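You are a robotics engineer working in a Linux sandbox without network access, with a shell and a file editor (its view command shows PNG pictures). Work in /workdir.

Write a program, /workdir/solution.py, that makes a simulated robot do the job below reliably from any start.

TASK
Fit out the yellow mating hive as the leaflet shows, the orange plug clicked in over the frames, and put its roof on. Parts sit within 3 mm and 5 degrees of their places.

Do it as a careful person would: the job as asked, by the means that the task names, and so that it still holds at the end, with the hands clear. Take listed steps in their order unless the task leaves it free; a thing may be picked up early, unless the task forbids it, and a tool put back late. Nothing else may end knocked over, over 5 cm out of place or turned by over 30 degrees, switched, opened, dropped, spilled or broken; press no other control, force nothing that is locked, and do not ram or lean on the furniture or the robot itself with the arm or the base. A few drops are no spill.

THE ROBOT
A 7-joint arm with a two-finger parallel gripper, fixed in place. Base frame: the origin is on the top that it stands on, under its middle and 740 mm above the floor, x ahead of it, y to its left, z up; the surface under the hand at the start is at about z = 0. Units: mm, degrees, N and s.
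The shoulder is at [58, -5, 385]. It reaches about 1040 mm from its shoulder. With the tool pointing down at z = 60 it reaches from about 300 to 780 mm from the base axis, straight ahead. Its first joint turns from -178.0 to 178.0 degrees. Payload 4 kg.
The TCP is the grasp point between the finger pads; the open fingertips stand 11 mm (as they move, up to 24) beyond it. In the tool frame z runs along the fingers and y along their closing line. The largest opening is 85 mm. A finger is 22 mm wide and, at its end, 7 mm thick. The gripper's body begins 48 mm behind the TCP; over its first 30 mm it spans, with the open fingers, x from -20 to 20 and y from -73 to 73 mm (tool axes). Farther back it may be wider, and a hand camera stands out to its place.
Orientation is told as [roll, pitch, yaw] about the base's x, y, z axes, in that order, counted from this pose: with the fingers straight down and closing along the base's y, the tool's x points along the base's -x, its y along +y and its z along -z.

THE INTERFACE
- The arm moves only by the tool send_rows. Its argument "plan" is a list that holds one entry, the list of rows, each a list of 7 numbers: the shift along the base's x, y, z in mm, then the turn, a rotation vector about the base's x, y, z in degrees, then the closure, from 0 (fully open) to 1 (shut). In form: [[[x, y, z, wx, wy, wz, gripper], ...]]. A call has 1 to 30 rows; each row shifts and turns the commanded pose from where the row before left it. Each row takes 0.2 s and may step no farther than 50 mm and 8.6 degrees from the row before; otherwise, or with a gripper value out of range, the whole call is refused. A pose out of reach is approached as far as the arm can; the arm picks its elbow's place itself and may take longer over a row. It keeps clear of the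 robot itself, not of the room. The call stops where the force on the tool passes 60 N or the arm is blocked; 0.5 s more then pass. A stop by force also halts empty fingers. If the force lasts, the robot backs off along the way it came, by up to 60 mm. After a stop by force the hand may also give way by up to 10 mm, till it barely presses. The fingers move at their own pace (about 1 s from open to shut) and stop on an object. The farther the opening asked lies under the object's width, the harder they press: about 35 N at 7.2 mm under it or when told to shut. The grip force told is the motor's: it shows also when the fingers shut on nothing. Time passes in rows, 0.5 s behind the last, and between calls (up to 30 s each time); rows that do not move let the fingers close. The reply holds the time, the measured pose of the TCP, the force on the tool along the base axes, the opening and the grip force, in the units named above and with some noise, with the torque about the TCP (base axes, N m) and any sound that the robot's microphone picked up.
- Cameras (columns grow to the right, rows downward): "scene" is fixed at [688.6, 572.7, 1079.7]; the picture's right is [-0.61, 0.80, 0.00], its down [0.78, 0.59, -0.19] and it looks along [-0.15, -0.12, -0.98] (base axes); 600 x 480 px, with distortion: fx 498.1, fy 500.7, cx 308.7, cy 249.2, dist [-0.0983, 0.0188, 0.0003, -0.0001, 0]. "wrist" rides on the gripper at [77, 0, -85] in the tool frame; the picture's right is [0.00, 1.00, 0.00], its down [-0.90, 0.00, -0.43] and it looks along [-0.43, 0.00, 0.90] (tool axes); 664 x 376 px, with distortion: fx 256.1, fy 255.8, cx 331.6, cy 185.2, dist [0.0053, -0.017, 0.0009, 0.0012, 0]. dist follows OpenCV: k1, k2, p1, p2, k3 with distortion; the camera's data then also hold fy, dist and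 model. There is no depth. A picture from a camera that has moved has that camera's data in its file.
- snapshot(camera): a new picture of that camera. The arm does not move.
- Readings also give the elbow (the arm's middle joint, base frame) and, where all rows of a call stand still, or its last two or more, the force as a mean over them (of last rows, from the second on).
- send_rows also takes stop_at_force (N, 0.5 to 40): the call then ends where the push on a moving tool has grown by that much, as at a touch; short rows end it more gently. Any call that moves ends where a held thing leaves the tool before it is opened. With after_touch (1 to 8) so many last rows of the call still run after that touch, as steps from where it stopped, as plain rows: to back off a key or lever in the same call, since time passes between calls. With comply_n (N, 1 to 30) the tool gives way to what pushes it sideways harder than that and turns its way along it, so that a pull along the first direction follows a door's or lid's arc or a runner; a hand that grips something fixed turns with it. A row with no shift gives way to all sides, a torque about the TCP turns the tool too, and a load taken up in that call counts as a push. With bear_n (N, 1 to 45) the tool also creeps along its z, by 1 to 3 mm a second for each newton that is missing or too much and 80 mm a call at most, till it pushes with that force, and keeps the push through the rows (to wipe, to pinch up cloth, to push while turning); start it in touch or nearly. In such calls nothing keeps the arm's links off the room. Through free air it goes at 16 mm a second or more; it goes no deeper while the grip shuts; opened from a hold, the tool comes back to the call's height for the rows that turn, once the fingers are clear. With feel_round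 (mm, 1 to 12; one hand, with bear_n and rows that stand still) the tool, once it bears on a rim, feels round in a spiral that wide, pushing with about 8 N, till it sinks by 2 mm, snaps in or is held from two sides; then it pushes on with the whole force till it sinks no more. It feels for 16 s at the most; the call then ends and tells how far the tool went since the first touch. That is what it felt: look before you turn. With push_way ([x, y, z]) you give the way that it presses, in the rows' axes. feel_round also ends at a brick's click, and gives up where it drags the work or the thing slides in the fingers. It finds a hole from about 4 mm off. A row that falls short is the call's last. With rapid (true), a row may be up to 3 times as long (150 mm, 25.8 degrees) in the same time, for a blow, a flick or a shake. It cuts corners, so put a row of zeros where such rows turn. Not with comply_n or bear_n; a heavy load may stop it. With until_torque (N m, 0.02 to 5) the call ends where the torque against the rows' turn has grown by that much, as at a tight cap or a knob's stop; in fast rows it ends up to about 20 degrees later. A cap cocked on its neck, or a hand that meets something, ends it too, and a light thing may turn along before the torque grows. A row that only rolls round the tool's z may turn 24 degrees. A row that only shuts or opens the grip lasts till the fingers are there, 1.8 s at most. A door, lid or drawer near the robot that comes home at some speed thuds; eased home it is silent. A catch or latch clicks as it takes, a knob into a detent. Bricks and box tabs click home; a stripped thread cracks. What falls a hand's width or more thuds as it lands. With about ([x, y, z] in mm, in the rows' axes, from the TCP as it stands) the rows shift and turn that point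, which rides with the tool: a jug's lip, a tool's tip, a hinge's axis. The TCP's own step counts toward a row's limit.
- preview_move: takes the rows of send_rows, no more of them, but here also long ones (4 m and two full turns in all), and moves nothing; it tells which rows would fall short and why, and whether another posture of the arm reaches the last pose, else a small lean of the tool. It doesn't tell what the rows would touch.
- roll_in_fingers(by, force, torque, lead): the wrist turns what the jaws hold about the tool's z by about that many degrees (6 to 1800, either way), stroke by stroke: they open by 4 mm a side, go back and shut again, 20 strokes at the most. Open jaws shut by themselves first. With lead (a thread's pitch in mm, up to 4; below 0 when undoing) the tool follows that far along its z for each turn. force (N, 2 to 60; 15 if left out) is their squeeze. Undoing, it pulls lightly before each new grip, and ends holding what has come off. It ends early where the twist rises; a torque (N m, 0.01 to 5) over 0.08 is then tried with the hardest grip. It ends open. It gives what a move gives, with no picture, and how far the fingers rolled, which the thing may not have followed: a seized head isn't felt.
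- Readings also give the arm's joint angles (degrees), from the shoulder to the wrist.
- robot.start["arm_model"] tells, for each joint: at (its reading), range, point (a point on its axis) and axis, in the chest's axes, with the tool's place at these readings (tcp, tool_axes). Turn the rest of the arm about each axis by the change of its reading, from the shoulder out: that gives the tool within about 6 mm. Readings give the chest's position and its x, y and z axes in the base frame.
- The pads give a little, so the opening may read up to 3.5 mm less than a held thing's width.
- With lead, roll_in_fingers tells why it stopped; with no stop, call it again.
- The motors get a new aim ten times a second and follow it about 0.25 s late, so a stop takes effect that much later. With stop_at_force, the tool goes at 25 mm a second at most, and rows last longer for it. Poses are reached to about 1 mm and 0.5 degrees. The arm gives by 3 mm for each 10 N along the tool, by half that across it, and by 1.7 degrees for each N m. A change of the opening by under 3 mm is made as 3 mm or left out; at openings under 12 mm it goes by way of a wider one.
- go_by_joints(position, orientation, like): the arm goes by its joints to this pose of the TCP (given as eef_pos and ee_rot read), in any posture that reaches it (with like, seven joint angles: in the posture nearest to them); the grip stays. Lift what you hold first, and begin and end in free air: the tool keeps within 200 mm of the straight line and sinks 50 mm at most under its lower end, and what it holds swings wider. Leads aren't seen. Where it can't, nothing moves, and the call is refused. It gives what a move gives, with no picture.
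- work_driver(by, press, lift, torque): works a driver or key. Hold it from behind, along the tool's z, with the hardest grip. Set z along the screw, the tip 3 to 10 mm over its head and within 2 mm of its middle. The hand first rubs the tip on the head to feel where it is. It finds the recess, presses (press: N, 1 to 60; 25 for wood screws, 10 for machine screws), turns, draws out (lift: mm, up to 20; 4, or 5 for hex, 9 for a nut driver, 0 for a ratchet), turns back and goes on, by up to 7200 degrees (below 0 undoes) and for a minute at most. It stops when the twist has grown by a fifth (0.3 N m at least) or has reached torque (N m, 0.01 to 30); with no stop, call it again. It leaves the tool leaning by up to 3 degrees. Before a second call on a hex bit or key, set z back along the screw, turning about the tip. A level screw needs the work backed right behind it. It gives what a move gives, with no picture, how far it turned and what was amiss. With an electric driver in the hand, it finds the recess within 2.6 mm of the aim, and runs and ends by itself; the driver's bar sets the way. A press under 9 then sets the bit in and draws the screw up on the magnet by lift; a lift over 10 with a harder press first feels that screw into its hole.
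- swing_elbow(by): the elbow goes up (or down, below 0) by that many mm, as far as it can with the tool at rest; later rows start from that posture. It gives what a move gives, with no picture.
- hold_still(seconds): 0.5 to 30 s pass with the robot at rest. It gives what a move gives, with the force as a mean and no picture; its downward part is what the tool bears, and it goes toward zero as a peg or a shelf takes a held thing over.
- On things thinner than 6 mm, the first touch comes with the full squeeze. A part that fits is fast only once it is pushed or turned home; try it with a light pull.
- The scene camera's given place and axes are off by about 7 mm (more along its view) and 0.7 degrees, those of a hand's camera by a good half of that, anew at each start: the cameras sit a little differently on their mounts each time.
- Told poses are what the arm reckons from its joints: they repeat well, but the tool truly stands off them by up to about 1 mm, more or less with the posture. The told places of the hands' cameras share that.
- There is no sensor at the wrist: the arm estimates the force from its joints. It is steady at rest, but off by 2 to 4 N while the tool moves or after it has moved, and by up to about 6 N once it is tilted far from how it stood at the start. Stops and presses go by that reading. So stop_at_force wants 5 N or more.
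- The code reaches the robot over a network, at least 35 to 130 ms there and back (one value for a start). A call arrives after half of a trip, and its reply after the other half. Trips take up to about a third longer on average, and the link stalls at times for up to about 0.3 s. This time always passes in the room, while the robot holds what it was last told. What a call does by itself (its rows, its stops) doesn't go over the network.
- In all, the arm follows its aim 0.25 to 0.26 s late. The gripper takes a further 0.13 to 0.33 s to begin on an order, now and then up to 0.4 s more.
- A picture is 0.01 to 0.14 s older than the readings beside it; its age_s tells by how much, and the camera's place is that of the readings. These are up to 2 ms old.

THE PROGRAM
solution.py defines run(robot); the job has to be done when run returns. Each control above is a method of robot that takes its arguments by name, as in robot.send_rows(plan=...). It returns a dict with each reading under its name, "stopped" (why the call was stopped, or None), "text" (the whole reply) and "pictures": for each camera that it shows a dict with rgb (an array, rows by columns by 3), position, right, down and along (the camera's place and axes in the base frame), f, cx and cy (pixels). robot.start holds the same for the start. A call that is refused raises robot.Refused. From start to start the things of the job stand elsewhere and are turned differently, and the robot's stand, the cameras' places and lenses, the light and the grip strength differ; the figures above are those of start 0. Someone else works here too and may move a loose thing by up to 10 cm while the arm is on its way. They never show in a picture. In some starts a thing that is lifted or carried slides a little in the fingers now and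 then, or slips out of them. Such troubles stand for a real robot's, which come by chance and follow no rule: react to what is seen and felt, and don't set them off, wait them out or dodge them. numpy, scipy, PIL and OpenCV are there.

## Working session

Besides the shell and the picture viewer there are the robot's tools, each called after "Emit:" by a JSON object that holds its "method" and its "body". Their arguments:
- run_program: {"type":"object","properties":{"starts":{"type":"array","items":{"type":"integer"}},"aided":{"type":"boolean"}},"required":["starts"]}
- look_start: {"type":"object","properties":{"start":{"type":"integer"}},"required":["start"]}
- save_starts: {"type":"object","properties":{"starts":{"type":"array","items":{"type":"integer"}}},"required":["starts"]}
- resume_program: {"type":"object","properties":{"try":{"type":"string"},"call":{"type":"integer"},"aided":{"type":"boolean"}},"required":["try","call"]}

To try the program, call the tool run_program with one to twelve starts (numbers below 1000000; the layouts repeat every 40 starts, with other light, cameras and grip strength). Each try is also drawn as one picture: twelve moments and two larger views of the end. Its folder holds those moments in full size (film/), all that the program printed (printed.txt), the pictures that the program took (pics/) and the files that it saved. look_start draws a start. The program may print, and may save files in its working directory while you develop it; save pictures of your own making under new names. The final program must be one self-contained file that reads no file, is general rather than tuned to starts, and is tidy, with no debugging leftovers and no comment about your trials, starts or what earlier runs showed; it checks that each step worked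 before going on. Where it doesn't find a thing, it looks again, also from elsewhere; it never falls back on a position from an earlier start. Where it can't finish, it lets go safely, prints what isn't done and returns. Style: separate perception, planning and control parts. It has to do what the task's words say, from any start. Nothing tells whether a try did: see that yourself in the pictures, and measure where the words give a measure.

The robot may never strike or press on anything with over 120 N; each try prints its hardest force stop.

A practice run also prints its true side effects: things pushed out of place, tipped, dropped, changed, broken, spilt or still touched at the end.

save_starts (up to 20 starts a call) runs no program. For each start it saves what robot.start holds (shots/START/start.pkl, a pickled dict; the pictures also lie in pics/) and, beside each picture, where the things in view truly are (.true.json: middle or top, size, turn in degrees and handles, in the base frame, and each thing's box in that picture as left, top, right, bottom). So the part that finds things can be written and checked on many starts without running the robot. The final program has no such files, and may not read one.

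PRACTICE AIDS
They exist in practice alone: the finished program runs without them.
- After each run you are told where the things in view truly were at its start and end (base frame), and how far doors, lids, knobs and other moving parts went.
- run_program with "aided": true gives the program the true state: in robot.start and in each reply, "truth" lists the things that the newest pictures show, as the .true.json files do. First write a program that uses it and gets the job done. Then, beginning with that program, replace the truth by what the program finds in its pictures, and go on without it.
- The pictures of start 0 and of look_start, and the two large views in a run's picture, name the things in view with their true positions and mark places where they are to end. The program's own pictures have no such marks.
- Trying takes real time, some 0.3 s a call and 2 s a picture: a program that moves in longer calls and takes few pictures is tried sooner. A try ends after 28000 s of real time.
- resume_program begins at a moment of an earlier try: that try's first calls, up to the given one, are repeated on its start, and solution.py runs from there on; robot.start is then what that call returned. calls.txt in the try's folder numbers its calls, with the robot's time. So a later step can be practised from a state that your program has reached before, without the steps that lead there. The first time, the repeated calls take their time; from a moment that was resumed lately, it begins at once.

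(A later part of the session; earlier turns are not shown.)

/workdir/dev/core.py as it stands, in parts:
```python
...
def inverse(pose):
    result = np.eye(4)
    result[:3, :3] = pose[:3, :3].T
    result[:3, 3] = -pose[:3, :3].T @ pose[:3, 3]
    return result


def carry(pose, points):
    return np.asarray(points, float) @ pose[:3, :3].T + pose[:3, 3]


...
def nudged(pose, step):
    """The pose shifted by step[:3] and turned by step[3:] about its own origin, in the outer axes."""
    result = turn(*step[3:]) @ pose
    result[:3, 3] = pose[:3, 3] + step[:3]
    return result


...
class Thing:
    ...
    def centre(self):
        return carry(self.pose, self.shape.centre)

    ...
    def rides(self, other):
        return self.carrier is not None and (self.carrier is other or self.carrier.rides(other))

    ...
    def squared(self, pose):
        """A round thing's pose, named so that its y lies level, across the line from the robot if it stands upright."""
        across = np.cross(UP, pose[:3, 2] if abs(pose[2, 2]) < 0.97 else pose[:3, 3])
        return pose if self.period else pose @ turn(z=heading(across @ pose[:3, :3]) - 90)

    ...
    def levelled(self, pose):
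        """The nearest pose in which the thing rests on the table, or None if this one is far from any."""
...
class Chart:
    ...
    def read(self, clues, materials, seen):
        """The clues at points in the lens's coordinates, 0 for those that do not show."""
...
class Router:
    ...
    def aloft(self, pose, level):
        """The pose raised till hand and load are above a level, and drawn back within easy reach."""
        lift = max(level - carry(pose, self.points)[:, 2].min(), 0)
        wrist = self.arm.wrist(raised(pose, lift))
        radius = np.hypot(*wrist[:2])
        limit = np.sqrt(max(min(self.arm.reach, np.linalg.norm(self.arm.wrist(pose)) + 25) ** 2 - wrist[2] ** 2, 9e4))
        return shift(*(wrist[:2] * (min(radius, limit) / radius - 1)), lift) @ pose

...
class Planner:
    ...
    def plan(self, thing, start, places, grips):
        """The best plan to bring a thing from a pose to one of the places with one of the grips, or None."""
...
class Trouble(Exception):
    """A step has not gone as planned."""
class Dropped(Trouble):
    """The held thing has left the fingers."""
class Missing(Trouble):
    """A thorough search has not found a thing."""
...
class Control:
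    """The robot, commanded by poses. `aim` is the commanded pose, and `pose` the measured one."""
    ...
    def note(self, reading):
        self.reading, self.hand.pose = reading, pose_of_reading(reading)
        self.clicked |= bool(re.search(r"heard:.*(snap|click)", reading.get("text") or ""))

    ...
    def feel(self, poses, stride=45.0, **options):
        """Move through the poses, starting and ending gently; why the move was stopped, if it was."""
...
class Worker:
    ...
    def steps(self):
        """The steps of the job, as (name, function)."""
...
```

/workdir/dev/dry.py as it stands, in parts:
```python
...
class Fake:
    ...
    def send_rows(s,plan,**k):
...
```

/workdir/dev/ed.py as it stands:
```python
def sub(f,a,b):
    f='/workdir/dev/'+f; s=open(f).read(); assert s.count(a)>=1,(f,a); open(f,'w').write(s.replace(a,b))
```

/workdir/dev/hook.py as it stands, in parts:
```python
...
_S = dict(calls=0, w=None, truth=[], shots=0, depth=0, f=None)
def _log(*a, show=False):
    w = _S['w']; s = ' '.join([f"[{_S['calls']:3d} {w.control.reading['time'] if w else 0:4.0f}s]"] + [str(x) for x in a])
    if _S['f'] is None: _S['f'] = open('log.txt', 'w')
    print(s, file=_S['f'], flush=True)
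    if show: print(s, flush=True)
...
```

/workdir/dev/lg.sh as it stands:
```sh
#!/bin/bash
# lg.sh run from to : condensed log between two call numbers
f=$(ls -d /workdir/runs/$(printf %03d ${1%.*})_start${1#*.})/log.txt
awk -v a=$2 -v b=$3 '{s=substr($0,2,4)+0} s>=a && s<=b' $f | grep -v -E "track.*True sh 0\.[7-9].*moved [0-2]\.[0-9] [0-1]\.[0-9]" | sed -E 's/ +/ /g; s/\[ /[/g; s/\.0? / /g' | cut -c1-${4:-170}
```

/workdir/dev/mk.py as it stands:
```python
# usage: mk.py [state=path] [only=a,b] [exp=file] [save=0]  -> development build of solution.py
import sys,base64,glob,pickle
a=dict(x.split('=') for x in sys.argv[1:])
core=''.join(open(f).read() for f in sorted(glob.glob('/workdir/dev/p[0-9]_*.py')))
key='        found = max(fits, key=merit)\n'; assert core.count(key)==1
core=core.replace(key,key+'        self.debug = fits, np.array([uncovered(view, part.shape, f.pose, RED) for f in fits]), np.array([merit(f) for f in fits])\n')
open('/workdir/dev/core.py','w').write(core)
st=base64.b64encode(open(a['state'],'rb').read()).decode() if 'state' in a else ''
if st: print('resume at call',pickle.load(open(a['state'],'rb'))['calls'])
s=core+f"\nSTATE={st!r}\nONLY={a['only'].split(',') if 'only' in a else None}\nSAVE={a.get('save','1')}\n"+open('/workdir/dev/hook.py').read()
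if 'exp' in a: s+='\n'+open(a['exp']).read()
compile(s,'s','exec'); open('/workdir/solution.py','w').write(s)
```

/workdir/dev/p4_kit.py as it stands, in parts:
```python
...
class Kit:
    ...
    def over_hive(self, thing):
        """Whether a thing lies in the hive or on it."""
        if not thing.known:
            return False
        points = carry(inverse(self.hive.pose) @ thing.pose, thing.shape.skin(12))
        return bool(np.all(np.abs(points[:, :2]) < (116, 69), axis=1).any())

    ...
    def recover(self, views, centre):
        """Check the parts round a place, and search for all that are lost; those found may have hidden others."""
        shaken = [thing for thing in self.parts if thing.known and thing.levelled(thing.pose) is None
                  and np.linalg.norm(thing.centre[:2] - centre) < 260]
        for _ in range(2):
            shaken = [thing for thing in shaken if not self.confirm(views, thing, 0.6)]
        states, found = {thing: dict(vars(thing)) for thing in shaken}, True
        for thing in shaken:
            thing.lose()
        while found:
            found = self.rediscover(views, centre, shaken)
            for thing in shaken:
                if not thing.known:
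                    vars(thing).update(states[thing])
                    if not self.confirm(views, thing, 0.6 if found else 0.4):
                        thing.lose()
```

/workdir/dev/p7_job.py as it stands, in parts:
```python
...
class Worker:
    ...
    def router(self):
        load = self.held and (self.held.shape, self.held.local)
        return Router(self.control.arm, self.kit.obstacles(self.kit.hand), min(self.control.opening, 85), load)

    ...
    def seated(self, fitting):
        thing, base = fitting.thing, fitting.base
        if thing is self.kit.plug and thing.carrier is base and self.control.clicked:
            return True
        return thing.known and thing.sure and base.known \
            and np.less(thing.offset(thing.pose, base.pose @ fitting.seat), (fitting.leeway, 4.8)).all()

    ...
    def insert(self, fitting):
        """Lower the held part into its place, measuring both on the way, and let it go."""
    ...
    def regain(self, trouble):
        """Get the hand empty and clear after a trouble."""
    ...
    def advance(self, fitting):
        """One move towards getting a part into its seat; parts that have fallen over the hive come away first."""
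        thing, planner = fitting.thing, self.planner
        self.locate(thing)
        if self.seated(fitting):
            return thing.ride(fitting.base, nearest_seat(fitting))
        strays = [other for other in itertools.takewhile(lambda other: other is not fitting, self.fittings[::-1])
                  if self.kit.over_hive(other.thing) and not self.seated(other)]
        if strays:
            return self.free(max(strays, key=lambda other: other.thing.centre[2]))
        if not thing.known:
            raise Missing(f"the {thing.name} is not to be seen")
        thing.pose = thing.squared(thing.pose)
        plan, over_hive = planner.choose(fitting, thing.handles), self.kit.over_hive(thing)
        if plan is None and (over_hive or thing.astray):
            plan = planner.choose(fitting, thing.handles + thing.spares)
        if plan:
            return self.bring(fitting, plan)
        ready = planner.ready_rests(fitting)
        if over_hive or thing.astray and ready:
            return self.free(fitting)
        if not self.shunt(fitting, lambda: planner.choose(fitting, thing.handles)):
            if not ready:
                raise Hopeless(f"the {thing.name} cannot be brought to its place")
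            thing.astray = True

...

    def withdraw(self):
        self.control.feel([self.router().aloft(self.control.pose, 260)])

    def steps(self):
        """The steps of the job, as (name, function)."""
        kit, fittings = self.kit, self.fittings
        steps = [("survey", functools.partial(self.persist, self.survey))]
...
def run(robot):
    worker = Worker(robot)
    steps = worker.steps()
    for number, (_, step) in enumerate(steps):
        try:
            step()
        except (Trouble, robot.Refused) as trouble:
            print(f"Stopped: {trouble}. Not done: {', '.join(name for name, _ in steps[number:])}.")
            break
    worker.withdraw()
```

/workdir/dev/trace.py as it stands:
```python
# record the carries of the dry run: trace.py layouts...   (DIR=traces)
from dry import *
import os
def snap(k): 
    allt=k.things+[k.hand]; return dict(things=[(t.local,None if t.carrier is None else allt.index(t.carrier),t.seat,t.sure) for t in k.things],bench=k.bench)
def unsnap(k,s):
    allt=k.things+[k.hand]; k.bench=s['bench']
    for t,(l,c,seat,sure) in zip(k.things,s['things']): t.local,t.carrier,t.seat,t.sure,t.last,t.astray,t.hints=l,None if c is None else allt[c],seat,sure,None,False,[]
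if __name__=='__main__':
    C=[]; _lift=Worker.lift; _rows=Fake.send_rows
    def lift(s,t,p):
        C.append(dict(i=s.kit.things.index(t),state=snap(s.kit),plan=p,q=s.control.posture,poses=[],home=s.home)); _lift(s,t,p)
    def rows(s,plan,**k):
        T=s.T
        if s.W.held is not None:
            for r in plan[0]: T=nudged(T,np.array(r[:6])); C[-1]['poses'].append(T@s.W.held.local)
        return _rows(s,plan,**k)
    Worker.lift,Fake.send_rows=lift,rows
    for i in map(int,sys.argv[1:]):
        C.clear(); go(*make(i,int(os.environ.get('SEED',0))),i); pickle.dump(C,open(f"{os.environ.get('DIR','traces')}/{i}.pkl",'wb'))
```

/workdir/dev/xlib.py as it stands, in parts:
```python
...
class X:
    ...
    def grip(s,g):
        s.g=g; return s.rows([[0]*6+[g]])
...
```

```bash
cd /workdir/dev; cat > /tmp/e.py <<'EOF'
import sys; sys.path.insert(0,'/workdir/dev')
from ed import sub
sub('p4_kit.py','''        shaken = [thing for thing in self.parts if thing.known and thing.levelled(thing.pose) is None
                  and np.linalg.norm(thing.centre[:2] - centre) < 260]
''','''        shut = self.plug.rides(self.hive)  # under the board and the plug, nothing can shift
        shaken = [thing for thing in self.parts if thing.known and thing.levelled(thing.pose) is None
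                  and np.linalg.norm(thing.centre[:2] - centre) < 260
                  and thing.carrier is not self.board and not (shut and thing.rides(self.hive))]
''')
f='p7_job.py'
sub(f,'''        strays = [other for other in itertools.takewhile(lambda other: other is not fitting, self.fittings[::-1])
                  if self.kit.over_hive(other.thing) and not self.seated(other)]
''','''        number = [other.thing for other in self.fittings].index(thing)
        strays = [other for other in self.fittings[number + 1:]
                  if self.kit.over_hive(other.thing) and other.base.known and not self.seated(other)]
''')
sub(f,'''            raise Missing(f"the {thing.name} is not to be seen")
        thing.pose = thing.squared(thing.pose)
''','''            raise Missing(f"the {thing.name} is not to be seen")
        if not all(map(self.seated, self.fittings[:number])):
            return None
        thing.pose = thing.squared(thing.pose)
''')
sub(f,'''    def withdraw(self):
        self.control.feel([self.router().aloft(self.control.pose, 260)])
''','''    def withdraw(self):
        """Set down whatever is still held, and take the hand up and clear."""
        if self.held is not None:
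            self.regain(Trouble("the job has ended"))
        self.control.feel([self.router().aloft(self.control.pose, 260)])
''')
sub(f,'''        except (Trouble, robot.Refused) as trouble:
''','''        except Exception as trouble:  # whatever has stopped the job, the hand must end empty and clear
''')
EOF
python /tmp/e.py; grep -l -i "drop" *.py | head -20; sed -n 80,140p hook.py | cut -c1-260
```

```text
core.py
core_old.py
drops.py
final_v1.py
final_v2.py
gen.py
p4_kit.py
p6_control.py
p7_job.py
phys.py
rec.py
t25.py
        f = r; t = a[1]
        if f.pose is None: return t.name + ' none'
        c = carry(f.pose, t.shape.centre); e = [np.array(x['centre']) - c for x in _S['truth'] if x['name'].split()[-1] in t.name.split() and 'rest' not in x['name']]
        return f"{t.name} sh {f.share:.2f} n {f.count} at {c} up {f.pose[2, :3].round(2).tolist()}" + (f' TRUE{min(e, key=np.linalg.norm)}' if e else '')
    _wrap(Kit, 'seek', _seek, True); _wrap(Kit, 'sight_hive', lambda s, a, r, pre: pre is not None and f'{r.share:.2f}', True)
    doubt = Thing.doubt
    def d(self): _log(' > doubt', self.name); doubt(self)
    Thing.doubt = d
    _wrap(Control, 'feel', lambda s, a, r, pre: pre is not None and not r and apart(s.pose, a[0][-1])[0] > 2.5 and f'off {difference(s.pose, a[0][-1])} slack {s.arm.slack(a[0][-1]):.0f}')
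    _wrap(Control, 'set_opening', lambda s, a, r, pre: pre is not None and a[0] == 0 and f"width {s.opening} F {s.reading['force']}")
    _wrap(Kit, 'calibrate', lambda s, a, r, pre: pre is not None and str(r) + ' '.join(str(c.error.round(2).tolist()) for c in {v.camera: 0 for v in a[0]}))
    for n in ('hunt', 'free', 'examine', 'inspect', 'pinch', 'shunt', 'lay_down', 'insert', 'verify'):
        def wrap(n, f):
            def g(self, *a):
                x = getattr(a[0], 'thing', a[0]); _log(' >', n, getattr(x, 'name', ''), show=n in ('hunt', 'shunt', 'free')); return f(self, *a)
            return g
        setattr(Worker, n, wrap(n, getattr(Worker, n)))
    regain = Worker.regain
    def g(self, trouble):
        _log('TROUBLE', trouble, show=True); regain(self, trouble)
        _pickle.dump(_state(self), open(f"s_{_S['calls']:03d}.pkl", 'wb'))
    Worker.regain = g
_hooks()
_real_run = run
def run(robot):
    st = _pickle.loads(_b64.b64decode(STATE)) if STATE else None
    r = _Robot(robot); r.start = dict(robot.start)
    if st: r.start['arm_model'] = st['model']
    if 'eef_pos' not in r.start: r.start.update(robot.send_rows(plan=[[[0]*6+[st['closure']]]]))
    _S.update(model=r.start['arm_model'], calls=0, w=None, f=None, shots=0, truth=[])
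    init, steps = Worker.__init__, Worker.steps
    def __init__(self, rb):
        init(self, rb); _S['w'] = self
        if st: _restore(self, st)
    def wrapped(self):
        def step(name, f):
            def g():
                _pickle.dump(_state(self), open(f"s_{name.replace(' ', '')}.pkl", 'wb')); _log('==', name, f'cpu {_time.process_time():.0f}')
                return f()
            return name, g
        all_ = [step(n, f) for n, f in steps(self)]; names = [n.replace(' ', '') for n, _ in all_]
        if ONLY and ONLY[-1].endswith('+'): return all_[names.index(ONLY[0][:-1]):]
        return [s for s, n in zip(all_, names) if not ONLY or n in ONLY]
    Worker.__init__, Worker.steps = __init__, wrapped
    try:
        if 'experiment' in globals(): experiment(Worker(r))
        else: _real_run(r)
    except Exception: _log(_tb.format_exc()[-1200:], show=True)
    finally: Worker.__init__, Worker.steps = init, steps
    _pickle.dump(_state(_S['w']), open('s_end.pkl', 'wb')); _log('END', f"cpu {_time.process_time():.0f} shots {_S['shots']}", show=True)
```

```bash
cd /workdir/dev; head -40 drops.py | cut -c1-200; echo; cat gen.py | cut -c1-200 | head -60; grep -l "experiment" *.py; for f in $(grep -l "def experiment" *.py); do echo "== $f"; head -12 $f | cut -c1-160; done | head -120
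```

```text
# practice: let go of each part once, somewhere on its way
DROP=dict(names=None,low=5,high=26,seed=0,times=1)
_send,_lift=Control.send,Worker.lift
_D=dict(left=None,done=collections.Counter(),rng=None)
def _lift2(self,thing,plan):
    if _D['rng'] is None: _D['rng']=np.random.default_rng([DROP['seed'],int(abs(self.kit.hive.pose[0,3]))])
    want=(DROP['names'] is None or thing.name in DROP['names']) and _D['done'][thing.name]<DROP['times'] and not thing.astray
    _D['left']=int(_D['rng'].integers(DROP['low'],DROP['high'])) if want else None
    _lift(self,thing,plan)
def _send2(self,steps,**k):
    w=_S['w']
    if w.held is None or _D['left'] is None or k or not np.any(steps): return _send(self,steps,**k)
    if _D['left']>=len(steps): _D['left']-=len(steps); return _send(self,steps,**k)
    n=_D['left']; _D['left']=None; _D['done'][w.held.name]+=1; wide=float(np.clip(1-(w.plan.grip.width+9)/85,0,1))
    rows=[[float(x) for x in s]+[self.closure if i<n-1 else wide] for i,s in enumerate(steps[:n+2])]
    self.note(self.robot.send_rows(plan=[rows])); self.note(self.robot.send_rows(plan=[[[0]*6+[wide]]*3])); self.note(self.robot.send_rows(plan=[[[0]*6+[self.closure]]])); self.aim=self.pose
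    _log('PRACTICE DROP',w.held.name,'in hive',carry(inverse(w.kit.hive.pose),w.held.centre),'width',self.opening,show=True)
    if self.opening<max(w.plan.grip.width-5,1): raise Dropped('practice drop')
    raise Dropped('practice drop (still held?)')
Control.send,Worker.lift=_send2,_lift2

# fallen poses from the recorded carries: gen.py layouts...  (DIR, N)
from trace import *
from phys import drop
D=os.environ.get('DIR','traces'); N=int(os.environ.get('N',2))
def edge(k,i):
    yaw=45*round(heading(k.rack.pose[:2,0])/45); n=carry(turn(z=yaw),(0,-1,0)); n*=np.sign(n@k.rack.centre)
    return n,(k.bench[:,0]@n[:2]).max()+30
def kind(k,t,P,off):
    c=carry(P,t.shape.centre); h=carry(inverse(k.hive.pose),c); r=carry(inverse(k.rack.pose),c)
    if off: return 'OFF'
    if t.levelled(P) is not None: return 'table'
    if abs(h[0])<121 and abs(h[1])<74: return 'deep' if carry(P,t.shape.skin(8))[:,2].max()<70 else 'hive'
    if -90<r[0]<160 and abs(r[1])<60: return 'rack'
    return 'lean'
if __name__=='__main__':
  for i in map(int,sys.argv[1:]):
    w,R=make(i); k=w.kit; rng=np.random.default_rng(i); out=[]
    for j,c in enumerate(pickle.load(open(f'{D}/{i}.pkl','rb'))):
        unsnap(k,c['state']); t=k.things[c['i']]; P=c['poses']; n,far=edge(k,i); H=np.array([p[2,3] for p in P])
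        if t is k.hive: continue
        last=next(m for m in range(len(P)) if np.linalg.norm((P[m]-P[-1])[:2,3])<3 and m>5 and np.all(np.diff(H[m:])<.5))
        for m in rng.integers(2,min(last+4,len(P)),N*(2 if t is k.excluder else 1)):
            cc=shift(*t.shape.centre); d=difference(P[m]@cc,P[m-1]@cc)/.2
            Q,_=drop(t.shape,nudged(P[m]@cc,np.r_[0,0,0,rng.normal(0,2,3)])@inverse(cc),k.bodies(t),d[:3]+rng.normal(0,25,3),np.radians(d[3:])+rng.normal(0,.7,3))
            out.append(dict(lay=i,j=j,i=c['i'],state=c['state'],home=c['home'],at=P[m],pose=Q,kind=kind(k,t,Q,carry(Q,t.shape.centre)@n>far),name=t.name))
    pickle.dump(out,open(f'{D}/c{i}.pkl','wb')); print(i,len(out),flush=True)
e4.py
e5.py
e6.py
e7.py
hook.py
== e4.py
def experiment(w):
    c = w.control; c.closure = 1.0
    def go(name, zs, n=2):
        a = c.aim.copy(); t = c.reading['time']
        stop = c.send([np.r_[0, 0, z, 0, 0, 0] for z in zs]); goal = raised(a, sum(zs))
        out = [difference(c.pose, goal)[2]]; t = c.reading['time'] - t; q = c.posture
        for _ in range(n):
            c.send([np.zeros(6)]); out.append(difference(c.pose, goal)[2])
        print(name, (stop or '')[:40], np.array(out), f'{t:.1f}s', q, c.reading['force'])
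    go('still', [0])
    go('ramp', [3, 6, 9, 12, 12, 12, 9, 6, 3])
    go('ramp', [5, 10, 15, 20, 15, 10, 5])
== e5.py
def experiment(w):
    c, k = w.control, w.kit
    w.survey(); rng = np.random.default_rng(int(abs(k.hive.centre[0]) // 10)); F = fittings_of(k); cases = []
    other = [F[i] for i in rng.permutation([0, 1, 7, 8])[:2]]
    for f in [F[2]] + [F[6], F[4]] + other:
        t = f.thing
        try:
            w.locate(t)
            plan = w.planner.choose(f)
            if plan is None or not w.pinch(t, plan): continue
            w.lift(t, plan); before = _S['calls']
            end = raised(f.base.pose @ f.seat if t is not k.plug else k.hive.pose @ shift(HOLE_X, 0, 113), f.places[0].entry)
== e6.py

def experiment(w):
    c=w.control; c.closure=1.0
    for rows in ([3]*5,[0],[0],[3]*5,[0],[6]*5,[0],[0],[10]*5,[0],[0],[-10]*5,[0],[0]):
        r=c.robot.send_rows(plan=[[[0,0,z,0,0,0,1.0] for z in rows]]); print(sum(rows),r['eef_pos'],r['ee_rot'][1],r['joint angles'][1:4],r['force'][2],r['stopp
== e7.py
def experiment(w):
    c=w.control; w.plan=None
    print('before',c.pose[:3,3],c.reading['force'])
    c.send([np.zeros(6)]*2, bear_n=8, feel_round=4, push_way=[0,0,-1])
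    print(c.reading['text']); print('after',c.pose[:3,3],c.reading['force'])
    c.aim=c.pose
    v=c.look('wrist'); print('plug in board',_rel(w.kit.plug.pose,w.kit.board.pose),_err(w.kit.plug))
```

```bash
cd /workdir/dev; python - <<'EOF'
s=open('mk.py').read()
if 'except Exception as trouble' not in s:
    s=s.replace("open('/workdir/dev/core.py','w')","core=core.replace('except Exception as trouble:','except (Trouble, robot.Refused) as trouble:')\nopen('/workdir/dev/core.py','w')")
    open('mk.py','w').write(s)
EOF
cat > dropnear.tpl <<'EOF'
# practice: let go of a part once, at a given distance from the hive
_send=Control.send; _D=dict(done=False)
def _send2(self,steps,**k):
    w=_S['w']
    if w.held is None or _D['done'] or w.held.name!='@NAME' or k or not np.any(steps): return _send(self,steps,**k)
    P=self.aim; n=None
    for i,s in enumerate(steps):
        P=nudged(P,s); c=carry(inverse(w.kit.hive.pose)@P@w.held.local,w.held.shape.centre)
        if np.hypot(*c[:2])<@DIST: n=i+1; break
    if n is None: return _send(self,steps,**k)
    _D['done']=True; wide=float(np.clip(1-(w.plan.grip.width+12)/85,0,1))
    rows=[[float(x) for x in s]+[self.closure] for s in steps[:n]]
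    self.note(self.robot.send_rows(plan=[rows])); self.note(self.robot.send_rows(plan=[[[0]*6+[wide]]*5])); self.note(self.robot.send_rows(plan=[[[0]*6+[self.closure]]])); self.aim=self.pose
    _log('PRACTICE DROP',w.held.name,'in hive',carry(inverse(w.kit.hive.pose),w.held.centre),'width',self.opening,show=True)
    raise Dropped('practice drop')
Control.send=_send2
EOF
cat > dn.sh <<'EOF'
#!/bin/bash
# dn.sh try step name dist
cd /workdir/dev; sed "s/@NAME/$3/; s/@DIST/$4/" dropnear.tpl > /tmp/dn.py; python mk.py state=../runs/$1/s_$2.pkl only=$2+ exp=/tmp/dn.py
EOF
chmod +x dn.sh; ./dn.sh 041_start200 roof roof 190
```

```text
resume at call 523
```

Emit:
{"method": "resume_program", "body": {"try": "041_start200", "call": 523, "aided": true}}

```text
start 200: the program ran to its end; ended at 1306 s after 299 calls; force stops 0; side effects: none; picture: runs/047_start200/film.png
truly, at the start (base frame, mm): yellow mating hive middle [563.0, 440.0, 57.0], turned 110.0 degrees; little comb frame middle [376.0, 490.0, 51.0], turned 175.0 degrees; little comb frame middle [336.0, 494.0, 51.0], turned 175.0 degrees; little comb frame middle [296.0, 497.0, 51.0], turned 175.0 degrees; little comb frame middle [256.0, 501.0, 51.0], turned 175.0 degrees; white queen excluder middle [218.0, 504.0, 55.0], turned 175.0 degrees; red entrance gate middle [299.0, 309.0, 3.0], turned 169.0 degrees; blue bee feeder middle [443.0, 224.0, 45.0], turned -127.0 degrees; plywood crown board middle [818.0, 265.0, 12.0], turned 0.0 degrees; tin hive roof middle [893.0, 468.0, 31.0], turned -1.0 degrees; orange cell plug middle [372.0, 339.0, 14.0], turned -80.0 degrees; hive leaflet middle [555.0, 47.0, 133.0], turned -180.0 degrees
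truly, at the end (base frame, mm): yellow mating hive middle [562.0, 439.0, 57.0], turned 110.0 degrees; plywood crown board middle [549.0, 434.0, 120.0], turned 110.0 degrees; tin hive roof middle [730.0, 485.0, 92.0], turned 77.0 degrees; orange cell plug middle [572.0, 369.0, 113.0], turned -160.0 degrees; hive leaflet middle [555.0, 47.0, 133.0], turned -180.0 degrees; wooden plug rest middle [280.0, 244.0, 12.0], turned -180.0 degrees
[545  798s] PRACTICE DROP roof in hive [  -5.6 -181.2  261.8] width 0.0
[545  798s] TROUBLE practice drop
[548  800s]  > hunt roof
[623  943s] TROUBLE the roof is not to be seen
[626  945s]  > hunt roof
[715 1112s] TROUBLE the roof is not to be seen
[718 1114s]  > hunt roof
[820 1304s] TROUBLE the roof is not to be seen
Stopped: the roof is not to be seen. Not done: roof.
[822 1306s] END cpu 169 shots 88
```

```bash
cd /workdir/dev; ./lg.sh 47.200 540 625 170 | head -50; cat rv.py | head -30
```

```text
[540 785s] set_opening width 17.9 F [0.0, 1.5, -2.0] 
[541 787s] > insert roof
[545 798s] PRACTICE DROP roof in hive [-5.6 -181.2 261.8] width 0.0
[545 798s] TROUBLE practice drop
[545 798s] > doubt roof
[548 800s] > hunt roof
[548 800s] > examine 
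[551 803s] track leaflet W None sh 0.00 n 0 moved 0 0 TRUE[-0.7 -24.2 1.1] 
[551 803s] track plug rest W None sh 0.00 n 0 moved 0 0 
[554 807s] track rack W None sh 0.00 n 0 moved 0 0 
[554 807s] track leaflet W True sh 0.87 n 41 moved 3.5 0.9 TRUE[0.7 -21.1 1.1] 
[554 807s] track plug rest W None sh 0.00 n 0 moved 0 0 TRUE[0.1 -1.6 -0.1] 
[556 808s] track rack W None sh 0.00 n 0 moved 0 0 
[556 808s] track plug rest W None sh 0.00 n 0 moved 0 0 TRUE[0.1 -1.6 -0.1] 
[556 808s] seek roof none (4.4s)
[559 817s] track leaflet W None sh 0.00 n 0 moved 0 0 TRUE[0.6 -20.7 1.1] 
[559 817s] track plug rest W None sh 0.00 n 0 moved 0 0 
[559 817s] seek roof none (4.8s)
[561 823s] track leaflet W None sh 0.00 n 0 moved 0 0 TRUE[0.6 -20.7 1.1] 
[561 823s] track plug rest W None sh 0.00 n 0 moved 0 0 
[561 823s] seek roof none (5.3s)
[561 823s] > examine 
[564 831s] track plug rest W None sh 0.00 n 0 moved 0 0 TRUE[0.1 -1.6 -0.1] 
[567 837s] track rack W None sh 0.00 n 0 moved 0 0 
[567 837s] track leaflet W True sh 0.63 n 33 moved 2 0.3 TRUE[2.3 -19.3 1.1] 
[567 837s] track plug rest W None sh 0.00 n 0 moved 0 0 TRUE[0.1 -1.6 -0.1] 
[570 841s] track plug rest W None sh 0.00 n 0 moved 0 0 TRUE[0.1 -1.6 -0.1] 
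[570 841s] seek roof none (2.2s)
[574 855s] track leaflet W None sh 0.00 n 0 moved 0 0 TRUE[2.1 -18.5 1.1] 
[574 855s] track plug rest W True sh 0.69 n 27 moved 2.4 0 TRUE[-2.2 -0.8 -0 ] 
[574 855s] seek roof none (2.5s)
[577 862s] track rack W None sh 0.00 n 0 moved 0 0 
[577 862s] track leaflet W True sh 0.80 n 40 moved 5.6 2.5 TRUE[1.8 -12.9 1 ] 
[577 862s] seek roof none (2.9s)
[577 862s] > examine 
[580 868s] track hive W None sh 0.00 n 0 moved 0 0 TRUE[-0.1 0.2 -0.1] 
[580 868s] track rack W None sh 0.00 n 0 moved 0 0 
[580 868s] track leaflet W None sh 0.59 n 17 moved 0 0 TRUE[1.8 -12.9 1 ] 
[580 868s] track plug rest W None sh 0.00 n 0 moved 0 0 
[582 869s] track hive W None sh 0.00 n 0 moved 0 0 TRUE[-0.1 0.2 -0.1] 
[582 869s] track rack W None sh 0.00 n 0 moved 0 0 
[582 869s] track leaflet W None sh 0.63 n 16 moved 0 0 TRUE[1.8 -12.9 1 ] 
[582 869s] track plug rest W None sh 0.00 n 0 moved 0 0 
[584 870s] track hive W None sh 0.00 n 0 moved 0 0 TRUE[-0.1 0.2 -0.1] 
[584 870s] track rack W None sh 0.00 n 0 moved 0 0 
[584 870s] track leaflet W None sh 0.65 n 16 moved 0 0 TRUE[1.8 -12.9 1 ] 
[584 870s] track plug rest W None sh 0.00 n 0 moved 0 0 
[584 870s] seek roof none (2.6s)
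[586 874s] track hive W None sh 0.00 n 0 moved 0 0 TRUE[-0.1 0.2 -0.1] 
[586 874s] track rack W None sh 0.00 n 0 moved 0 0 
# replay helpers: saved snapshots of a try
from tv import *
import os,zlib
def rundir(n):
    a=str(n).split('.'); return glob.glob(f'/workdir/runs/{int(a[0]):03d}_start'+(a[1] if len(a)>1 else '*'))[0]
class FakeRobot:
    def __init__(s,r): s.start=r
def load(n,call,after=False):
    d=rundir(n); r=pickle.load(open(f'{d}/v{int(call):03d}.pkl','rb')); s=r['state']
    if after:
        later=sorted(f for f in glob.glob(d+'/v*.pkl') if int(f[-7:-4])>int(call))
        s2=pickle.load(open(later[0],'rb'))['state'] if later else pickle.load(open(d+'/s_end.pkl','rb'))
        s=s2
    w=Worker(FakeRobot(dict(r['reading'],arm_model=s['model']))); restore(w,s)
    v=w.control.view(r['cam'],r['pic']); v.rgb=r['pic']['rgb']; v.truth=r.get('truth'); return w,v
def restore(w,s):
    k=w.kit; allt=k.things+[k.hand]
    if len(s['things'])<len(k.things): allt=k.things[:len(s['things'])]+[k.hand]
    for t,(l,c,*m) in zip(k.things,s['things']): t.local,t.carrier=l,None if c is None else allt[c]; t.sure,t.last=m or (True,None)
    k.bench=s['bench']
    for t,x in zip(k.things,s.get('seats',[t.seat if t.carrier is k.rack else None for t in k.things])): t.seat=x
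    for n,(e,g,*c) in s['cams'].items(): m=w.control.cameras[n]; m.error[:]=e; m.greys=g; m.calibrated=c[0] if c else e.any(); m.correct()
    [setattr(allt[i],'hints',p) for i,p in s.get('hints',{}).items()]; [w.control.cameras[n].palette.__setitem__(slice(None),np.frombuffer(zlib.decompress(p),np.float16).reshape((-1,)+SHADES)) for n,p in s.get('pal',{}).items()]; w.held=None if s['held'] is None else allt[s['held']]
def thing_of(k,name): return k.frames[int(name[-1])-1] if name[-1].isdigit() else getattr(k,name)
def where(t): return t.centre if t.known else carry(t.last,t.shape.centre)
def crop(v,im,point,half,s):
    u=(v.project(np.array(point,float))+.5)*s; h=int(half*s); im=np.pad(im,((h,h),(h,h),(0,0)))
    a,b=np.clip(u.astype(int),0,np.array(im.shape[1::-1])-2*h); return im[b:b+2*h,a:a+2*h]
def save(ims,cols,name='a.png'):
    h=max(i.shape[0] for i in ims); w=max(i.shape[1] for i in ims)
```

View /workdir/runs/047_start200/film.png

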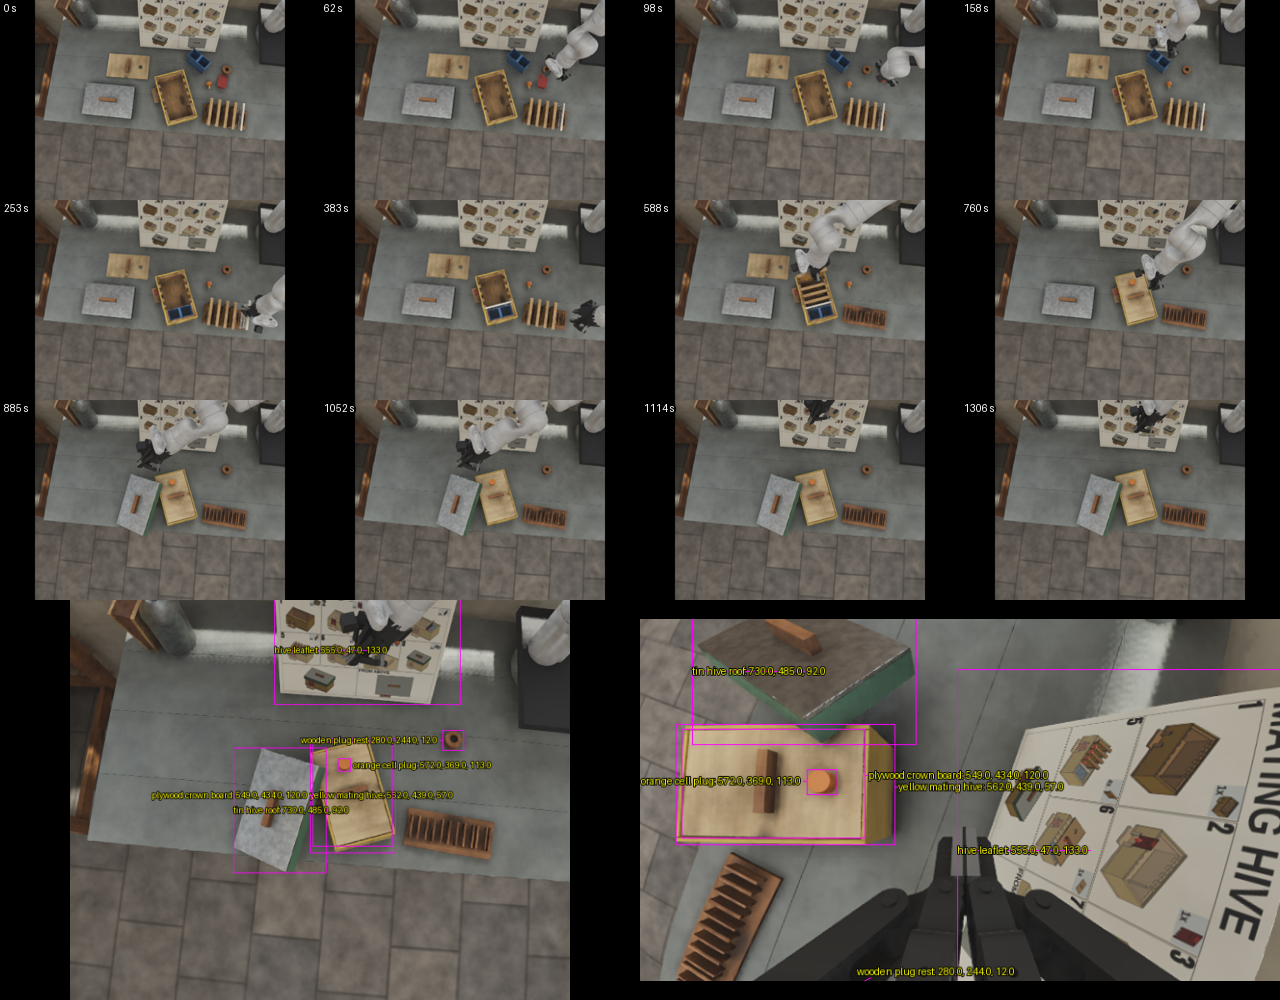

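```bash
cd /workdir/dev; sed -n 300,510p p3_vision.py; grep -n "ROOF" -A6 p2_models.py | head -40
```

```text
class Unknown:
    """A pose to be fitted: it may leave `start` by steps of size `sigma` along and about the axes of `pivot`."""

    def __init__(self, shape, start, pivot, sigma, others):
        self.shape, self.start, self.pivot, self.others = shape, start, pivot, others
        self.sigma, self.error = np.array(sigma, float), np.zeros(6)

    @property
    def pose(self):
        return self.pivot @ shift(*self.error[:3]) @ turn(*self.error[3:]) @ inverse(self.pivot) @ self.start


def fit(views, unknowns, reaches=(4, 3, 2, 1.5, 1.5), calibrate=False):
    """Move the unknown poses, and with `calibrate` the cameras too, until model edges lie on picture edges."""
    blocks = [(unknown.error, unknown.sigma) for unknown in unknowns]
    cameras = list({view.camera: 0 for view in views if calibrate})
    blocks += [(camera.error, camera.sigma) for camera in cameras]
    column = {id(error): 6 * i for i, (error, _) in enumerate(blocks)}
    pairs = list(itertools.product(views, unknowns))
    prior = np.concatenate([sigma for _, sigma in blocks] + [np.full(len(pairs), SWELL)]) ** -2.0
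    for reach in reaches:
        jacobians, offsets, weights = [], [], []
        for number, (view, unknown) in enumerate(pairs):
            outline = Outline(view, unknown.shape, unknown.pose, unknown.others + view.robot,
                              np.clip(unknown.shape.radius * view.scale(unknown.pose[:3, 3]) / 20, 2.5, 6))
            if len(outline.uv) < 6:
                continue
            offset, merit = outline.match(view, reach)
            world = carry(unknown.pose, outline.points)
            pull = np.stack([np.sum((view.project(world + 0.1 * axis) - outline.uv) * outline.normal, 1) / 0.1
                             for axis in np.eye(3)], 1)
            jacobian = np.zeros((len(world), len(prior)))
            jacobian[:, 6 * len(blocks) + number] = outline.silhouette
            pivot = unknown.pivot @ shift(*unknown.error[:3])
            for error, frame, sign in ((unknown.error, pivot, 1), (view.camera.error, view.pose, -1)):
                if id(error) in column:
                    moment = np.radians(np.cross(world - frame[:3, 3], pull))
                    start = column[id(error)]
                    jacobian[:, start:start + 6] = sign * np.hstack([pull @ frame[:3, :3], moment @ frame[:3, :3]])
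            jacobians.append(jacobian)
            offsets.append(offset)
            weights.append(np.minimum(merit / 0.4, 1) ** 2 * np.where(outline.clean, 1.0, 0.3))
        if not jacobians:
            return
        jacobian, offset, weight = np.vstack(jacobians), np.concatenate(offsets), np.concatenate(weights)
        state, step = np.concatenate([error for error, _ in blocks] + [np.zeros(len(pairs))]), np.zeros(len(prior))
        for tolerance in reach * np.array([0.8, 0.5, 0.35, 0.3]):
            weighted = jacobian.T * (2 * weight / (1 + ((offset - jacobian @ step) / tolerance) ** 2) ** 2)
            step = np.linalg.solve(weighted @ jacobian + np.diag(prior), weighted @ offset - prior * state)
        for i, (error, _) in enumerate(blocks):
            error += step[6 * i:6 * i + 6]
        for camera in cameras:
            camera.correct()


def reconcile(views, sightings, unknown):
    """Find the cameras' errors and the one pose that explain the poses in which a shape seems to stand."""
    cameras = list(dict.fromkeys(view.camera for view in views))
    points, sigma = unknown.shape.skin(40), np.array([owner.sigma for owner in [unknown] + cameras])
    seen = [view.project(carry(pose, points)) for view, pose in zip(views, sightings)]

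    def residuals(scaled):
        for owner, error in zip([unknown] + cameras, scaled.reshape(-1, 6) * sigma):
            owner.error[:] = error
        for camera in cameras:
            camera.correct()
        misses = [(view.project(carry(unknown.pose, points)) - uv)[view.shows(uv)] for view, uv in zip(views, seen)]
        return np.r_[np.vstack(misses).ravel() / 2, scaled]
    residuals(least_squares(residuals, np.zeros(sigma.size), loss="soft_l1").x)


# =============================================================================
# Perception: the search for a part that has fallen and may lie in any pose
# =============================================================================

class Chart:
    """A picture without its distortion, at half its size, beside what the known bodies would show there."""

    def __init__(self, view, bodies):
        self.view, self.eye, self.size = view, view.pose[:3, 3], view.size // 2
        self.lens = np.c_[np.diag(np.r_[view.focal / 2, 0])[:, :2], np.r_[view.middle / 2, 1]] @ inverse(view.pose)[:3]
        pixels = np.dstack(np.meshgrid(*[np.arange(size) for size in self.size], [1.0]))
        rays = pixels.reshape(-1, 3) @ np.linalg.inv(self.lens[:, :3]).T
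        depth, material, _, _ = view.cast(bodies + view.robot, unit(rays))
        self.depth, self.material = (depth / np.linalg.norm(rays, axis=1)).astype(np.float32), material
        rgb = np.sqrt(view.light) + 0.02
        red, green, blue = np.log(cv2.split(cv2.GaussianBlur(rgb, (0, 0), 0.9)))
        grain = cv2.blur(np.abs(np.log(rgb[..., 1]) - cv2.GaussianBlur(green, (0, 0), 1.2)), (5, 5))
        traits = np.dstack([red - green, blue - green, green, np.sqrt(np.abs(grain))])
        uv = view.project(self.eye + 100 * rays).reshape(*self.size[::-1], 2)
        steps = lookup(traits, uv).reshape(-1, 4) / SHADE_STEP + SHADE_ZERO
        self.shade = np.ravel_multi_index(steps.astype(int).T, SHADES, mode="clip")
        self.clues = None

    def learn(self, but=()):
        """Add the picture's colours to those that the camera knows for each material."""
        plan, kernel = self.material.reshape(self.size[::-1]).astype(np.float32), np.ones((3, 3))
        plain = (cv2.erode(plan, kernel) == cv2.dilate(plan, kernel)).ravel()
        palette = self.view.camera.palette.reshape(len(MATERIALS) + 1, -1)
        for material in np.setdiff1d(self.material[plain], but).astype(int):
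            shades = self.shade[plain & (self.material == material)]
            palette[material] += np.bincount(shades, minlength=palette.shape[1]) / np.sqrt(len(shades))

    def weigh(self, odds):
        """For each material, how much better each pixel suits it than what is expected there, from -1 to 1."""
        sought, expected = odds
        self.clues = np.clip((sought[:, self.shade] - expected[self.material, self.shade]) / 2.5, -1, 1)
        return self

    def read(self, clues, materials, seen):
        """The clues at points in the lens's coordinates, 0 for those that do not show."""
        column, row, depth = seen[..., 0, :], seen[..., 1, :], np.maximum(seen[..., 2, :], 1)
        column, row = (column / depth + 0.5).astype(np.int32), (row / depth + 0.5).astype(np.int32)
        inside = (column > 0) & (column < self.size[0]) & (row > 0) & (row < self.size[1]) & (depth > 60)
        pixel = (row * self.size[0] + column) * inside
        return clues.take(materials * len(self.depth) + pixel) * (inside & (depth < self.depth[pixel] + 2))


FLIPS = [turn(x=180), turn(y=180), turn(z=180), turn(x=90), turn(x=-90)]
SIGHTS = Rotation.random(300, random_state=0).apply(UP)


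@functools.lru_cache(None)
def aspects(shape):
    """For each direction of sight: points spread over what shows of a shape, their materials, and that area."""
    points, materials, areas = [], [], []
    rank = np.arange(2500)
    disc = shape.radius * np.sqrt(rank / len(rank))[:, None] * np.c_[np.cos(2.39996 * rank), np.sin(2.39996 * rank)]
    for sight in SIGHTS:
        rays = unit(disc @ np.linalg.svd([sight])[2][1:] - 1000 * sight)
        depth, material, _ = shape.cast(shape.centre + 1000 * sight, rays)
        hits = np.flatnonzero(np.isfinite(depth))
        picks = np.random.default_rng(0).choice(hits, 240, replace=len(hits) < 240)
        points.append(np.c_[1000 * sight + depth[picks, None] * rays[picks], np.ones(len(picks))].T)
        materials.append(material[picks])
        areas.append(len(hits))
    return np.array(points, np.float32), np.array(materials), np.array(areas) / max(areas)


class Quest:
    """Searches a box of space for the poses of a shape that best explain what is new in several charts."""

    CELL = 4.0

    def __init__(self, charts, shape, bodies, centre, span):
        self.charts, self.shape, self.random = charts, shape, np.random.default_rng(0)
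        self.low, self.centre, self.span = np.r_[centre - span - shape.radius, -10], centre, span
        self.solid = np.zeros(((np.r_[centre + span + shape.radius, 260] - self.low) // self.CELL).astype(int), bool)
        self.solid[:, :, :2] = True
        for other, pose in bodies:
            for low, high in zip(other.low[:len(other.boxes)] + 1.8, other.high - 1.7):
                inner = np.stack(np.meshgrid(*map(np.arange, low, high, [3.0] * 3)), -1).reshape(-1, 3)
                self.solid.flat[self.cells(carry(pose, inner))] = True
        self.skin = self.random.permutation(shape.skin(6))[:120] - shape.centre

    def cells(self, points):
        steps = np.moveaxis((points - self.low) / self.CELL, -1, 0).astype(int)
        return np.ravel_multi_index(steps, self.solid.shape, mode="clip")

    def rate(self, poses, count=240):
        """Scores for poses of the shape's middle, from that many points in each chart."""
        points, materials, areas = aspects(self.shape)
        turns, middles = poses[:, :3, :3], poses[:, :3, 3]
        skin = self.skin[:count] @ turns.transpose(0, 2, 1) + middles[:, None]
        scores = -2.0 * self.solid.take(self.cells(skin)).mean(1)
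        for chart in self.charts:
            sight = (np.einsum("nij,ni->nj", turns, chart.eye - middles) @ SIGHTS.T).argmax(1)
            seen = (chart.lens @ poses).astype(np.float32) @ points[sight, :, :count]
            clues = chart.read(chart.clues, materials[sight, :count], seen)
            nearness = (260 / np.maximum(seen[:, 2].mean(1), 150)) ** 2
            scores += clues.mean(1) * areas[sight] * nearness / len(self.charts)
        return scores

    def sites(self, count):
        """Places for the shape's middle, drawn by how much the pictures speak for them."""
        steps = np.arange(-self.span, self.span, 8.0)
        sites = np.stack(np.meshgrid(self.centre[0] + steps, self.centre[1] + steps, np.arange(4, 180, 8.0), [1.0]))
        sites, support = sites.reshape(4, -1), 0
        for chart in self.charts:
            clues = chart.clues[np.unique(self.shape.material)].max(0).reshape(chart.size[::-1])
            size = 0.12 * self.shape.radius * chart.view.scale(np.r_[self.centre, 50])
            support = support + chart.read(cv2.GaussianBlur(clues, (0, 0), size), 0, chart.lens @ sites)
        weight = np.maximum(support, 1e-3).astype(float) ** 4
        return sites[:3, self.random.choice(len(weight), count, p=weight / weight.sum())].T

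    def climb(self, poses, size, count):
        """Each pose, or a better one at about this angle (radians) from it; the best first, without repeats."""
        tries = np.repeat(poses[:, None], 30, axis=1)
        steps = self.random.normal(0, size, (len(tries), 30, 6)) * np.linspace(0, 1, 30)[:, None] ** 0.5
        turns = Rotation.from_rotvec(steps[..., 3:].reshape(-1, 3)).as_matrix().reshape(-1, 30, 3, 3)
        tries[..., :3, :3] = turns @ tries[..., :3, :3]
        tries[..., :3, 3] += 0.5 * self.shape.radius * steps[..., :3]
        scores = self.rate(tries.reshape(-1, 4, 4), count).reshape(-1, 30)
        order = np.argsort(-scores.max(1))
        poses = tries[order, scores.argmax(1)[order]]
        traits = (poses[:, :3] / (1, 1, 1, 0.5 * self.shape.radius)).reshape(len(poses), -1)
        return poses[~np.tril(cdist(traits, traits) < 0.35, -1).any(1)]

    def best(self, hints):
        """The best poses that climbs from the hints and from many chance poses arrive at."""
        poses = np.tile(np.eye(4), (30000, 1, 1))
        poses[:, :3, :3] = Rotation.random(len(poses), random_state=0).as_matrix()
        poses[:, :3, 3] = self.sites(len(poses))
        poses = poses[np.argsort(-self.rate(poses, 40))]
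        for keep, size, count in ((800, 0.3, 40), (600, 0.2, 40), (400, 0.15, 60), (200, 0.1, 60)):
            poses = self.climb(poses[:keep], size, count)
        flipped = [pose @ flip for pose in poses[:20] for flip in FLIPS]
        poses = np.array([hint @ shift(*self.shape.centre) for hint in hints] + flipped + list(poses[:80]))
        for size, count in ((0.12, 80), (0.08, 80), (0.05, 120), (0.03, 240), (0.02, 240)):
            poses = self.climb(poses, size, count)[:round(1000 * size) + 20]
        return poses @ shift(*-self.shape.centre)
161:ROOF = Shape([(-130.1, 130.1, -83.1, 83.1, 38.5, 40, TIN), (-44.8, 44.8, -8.9, 8.9, 40, 62, BROWN)]
162-             + both_sides(0, 124, 130, -83, 83, 0, 38.5, GREEN) + both_sides(1, -124, 124, 77, 83, 0, 38.5, GREEN))
163-
164-# The leaflet leans back from its foot; nothing is sought in the space under it.
165-LEAFLET = Shape([(-210, 210, 0, 3, 10, 307, PAPER), (-200, 200, 1, 3, 0, 10, ROBOT)])
166-LEAFLET_LEAN = turn(x=-31.3)
167-UNDER_LEAFLET = Shape([(-215, 215, 15, 200, 0, 25, ROBOT)])
```

```bash
cd /workdir/dev; export OMP_NUM_THREADS=1; cat tv.py | head -30; sed -n 30,60p rv.py; grep -n "def odds" -A16 p3_vision.py; ls ../runs/047_start200/v*.pkl | head -12
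```

```text
import pickle,json,time,sys,glob
from core import *
import meas
np.set_printoptions(precision=2,suppress=True,linewidth=170)
def hand(tool,w): return [(finger_shape(round(w)),tool),(palm_shape(round(w)),tool)]
def xview(run,name,cam,camname='wrist'):
    p=meas.load(run,name,camname); r=pickle.load(open(f'/workdir/runs/{run}/x_{name}.pkl','rb')); w=r.get('gripper_width',85)
    v=View(p,cam,hand(p['tool'],w)[:1],p['tool'] if camname=='wrist' else None); v.rgb=p['rgb']; v.name=p['name']; v.p=p; v.w=w
    return v
GATE_LYING=shift(z=2.9)@turn(x=75.56)
def true_things(th):
    out=[]
    for t in th:
        n=t['name'].split()[-1]; c=t['centre']; Z=turn(z=t['yaw']); P=shift(*c)@Z
        if n=='hive': out.append((n,HIVE,P@shift(0,15,-57)))
        if n=='frame': out.append((n,FRAME,P@shift(z=43)))
        if n=='excluder': out+= [(n,EXCLUDER,P@shift(z=47.3)),('rack',RACK,P@shift(-98,0,-c[2]))]
        if n=='gate': out.append((n,GATE,shift(c[0],c[1],3.5)@Z@turn(x=75.56)@shift(0,9.5,-40)))
        if n=='feeder': out.append((n,FEEDER,P@shift(z=-45)))
        if n=='board': out.append((n,BOARD,P@shift(z=-c[2])))
        if n=='roof': out.append((n,ROOF,P@shift(z=-31)))
        if n=='plug': out.append((n,PLUG,P@turn(y=90)@shift(z=1.5)))
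        if n=='rest': out.append((n,REST,P@shift(z=-12)))
        if n=='leaflet': out.append((n,LEAFLET,P@shift(0,-103,-133)@LEAFLET_LEAN))
    return out
def draw(v,bodies,others=(),s=2,rgb=None):
    im=cv2.resize((v.rgb if rgb is None else rgb)[:,:,::-1],None,fx=s,fy=s,interpolation=cv2.INTER_CUBIC)
    for i,(sh,P) in enumerate(bodies):
        o=Outline(v,sh,P,[b for j,b in enumerate(bodies) if j!=i]+list(others)+v.robot,spacing=8/s)
        if not len(o.uv): continue
    h=max(i.shape[0] for i in ims); w=max(i.shape[1] for i in ims)
    ims=[np.pad(i,((0,h-i.shape[0]),(0,w-i.shape[1]),(0,0))) for i in ims]
    while len(ims)%cols: ims.append(np.zeros_like(ims[0]))
    cv2.imwrite('/workdir/view/'+name,np.vstack([np.hstack(ims[i:i+cols]) for i in range(0,len(ims),cols)]))
if __name__=='__main__':
    # rv.py run scale cols thing|- half calls...   (suffix a: state after, r: raw)
    n,s,cols,name,half=sys.argv[1],float(sys.argv[2]),int(sys.argv[3]),sys.argv[4],int(sys.argv[5]); ims=[]
    for c in sys.argv[6:]:
        if ':' in c: n,c=c.split(':')
        w,v=load(n,c.rstrip('argt'),'a' in c)
        if 'g' in c: print(c,w.kit.gauge(v,w.held),w.held.local[:3,3])
        if 't' in c: print(c,w.kit.track(v,thing_of(w.kit,name)))
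        im=draw(v,[] if 'r' in c else w.kit.bodies(),s=s)
        if name!='-': im=crop(v,im,where(thing_of(w.kit,name)),half,s).copy()
        cv2.putText(im,c,(4,14),0,.5,(0,255,255),1); ims.append(im)
    save(ims,cols)
67:    def odds(self):
68-        """Log frequencies of each material's shades: loose ones for a part in new light, and strict ones."""
69-        counts = self.palette / (self.palette.sum((1, 2, 3, 4), keepdims=True) + 1e-9)
70-        near, far = (gaussian_filter(counts, spread, mode="nearest").reshape(len(counts), -1)
71-                     for spread in ((0, 0.7, 0.7, 1.3, 0.6), (0, 1.8, 1.5, 3.5, 0.8)))
72-        red, blue, green, _ = ((np.indices(SHADES).reshape(4, -1).T + 0.5 - SHADE_ZERO) * SHADE_STEP).T
73-        colours = self.balanced(np.maximum(np.exp(np.dstack([red + green, green, blue + green])) - 0.02, 0))
74-        loose = 0.3 * near + 0.3 * far
75-        loose[MESH] += loose[WHITE]
76-        for material in set(COLOURS) - {WHITE, TIN, PAPER, HOLE}:
77-            likeness = likeness_to(material, *colours)[0]
78-            loose[material] += 0.4 * likeness / likeness.sum()
79-        return np.log(loose + 1e-5), np.log(0.9 * near + 0.1 * far + 2e-5)
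80-
81-
82-class View:
83-    """One picture. `robot` lists the robot's bodies as (shape, pose); `tool` is given for the wrist camera."""
../runs/047_start200/v525.pkl
../runs/047_start200/v532.pkl
../runs/047_start200/v548.pkl
../runs/047_start200/v551.pkl
../runs/047_start200/v554.pkl
../runs/047_start200/v556.pkl
../runs/047_start200/v559.pkl
../runs/047_start200/v561.pkl
../runs/047_start200/v564.pkl
../runs/047_start200/v567.pkl
../runs/047_start200/v570.pkl
../runs/047_start200/v574.pkl
```

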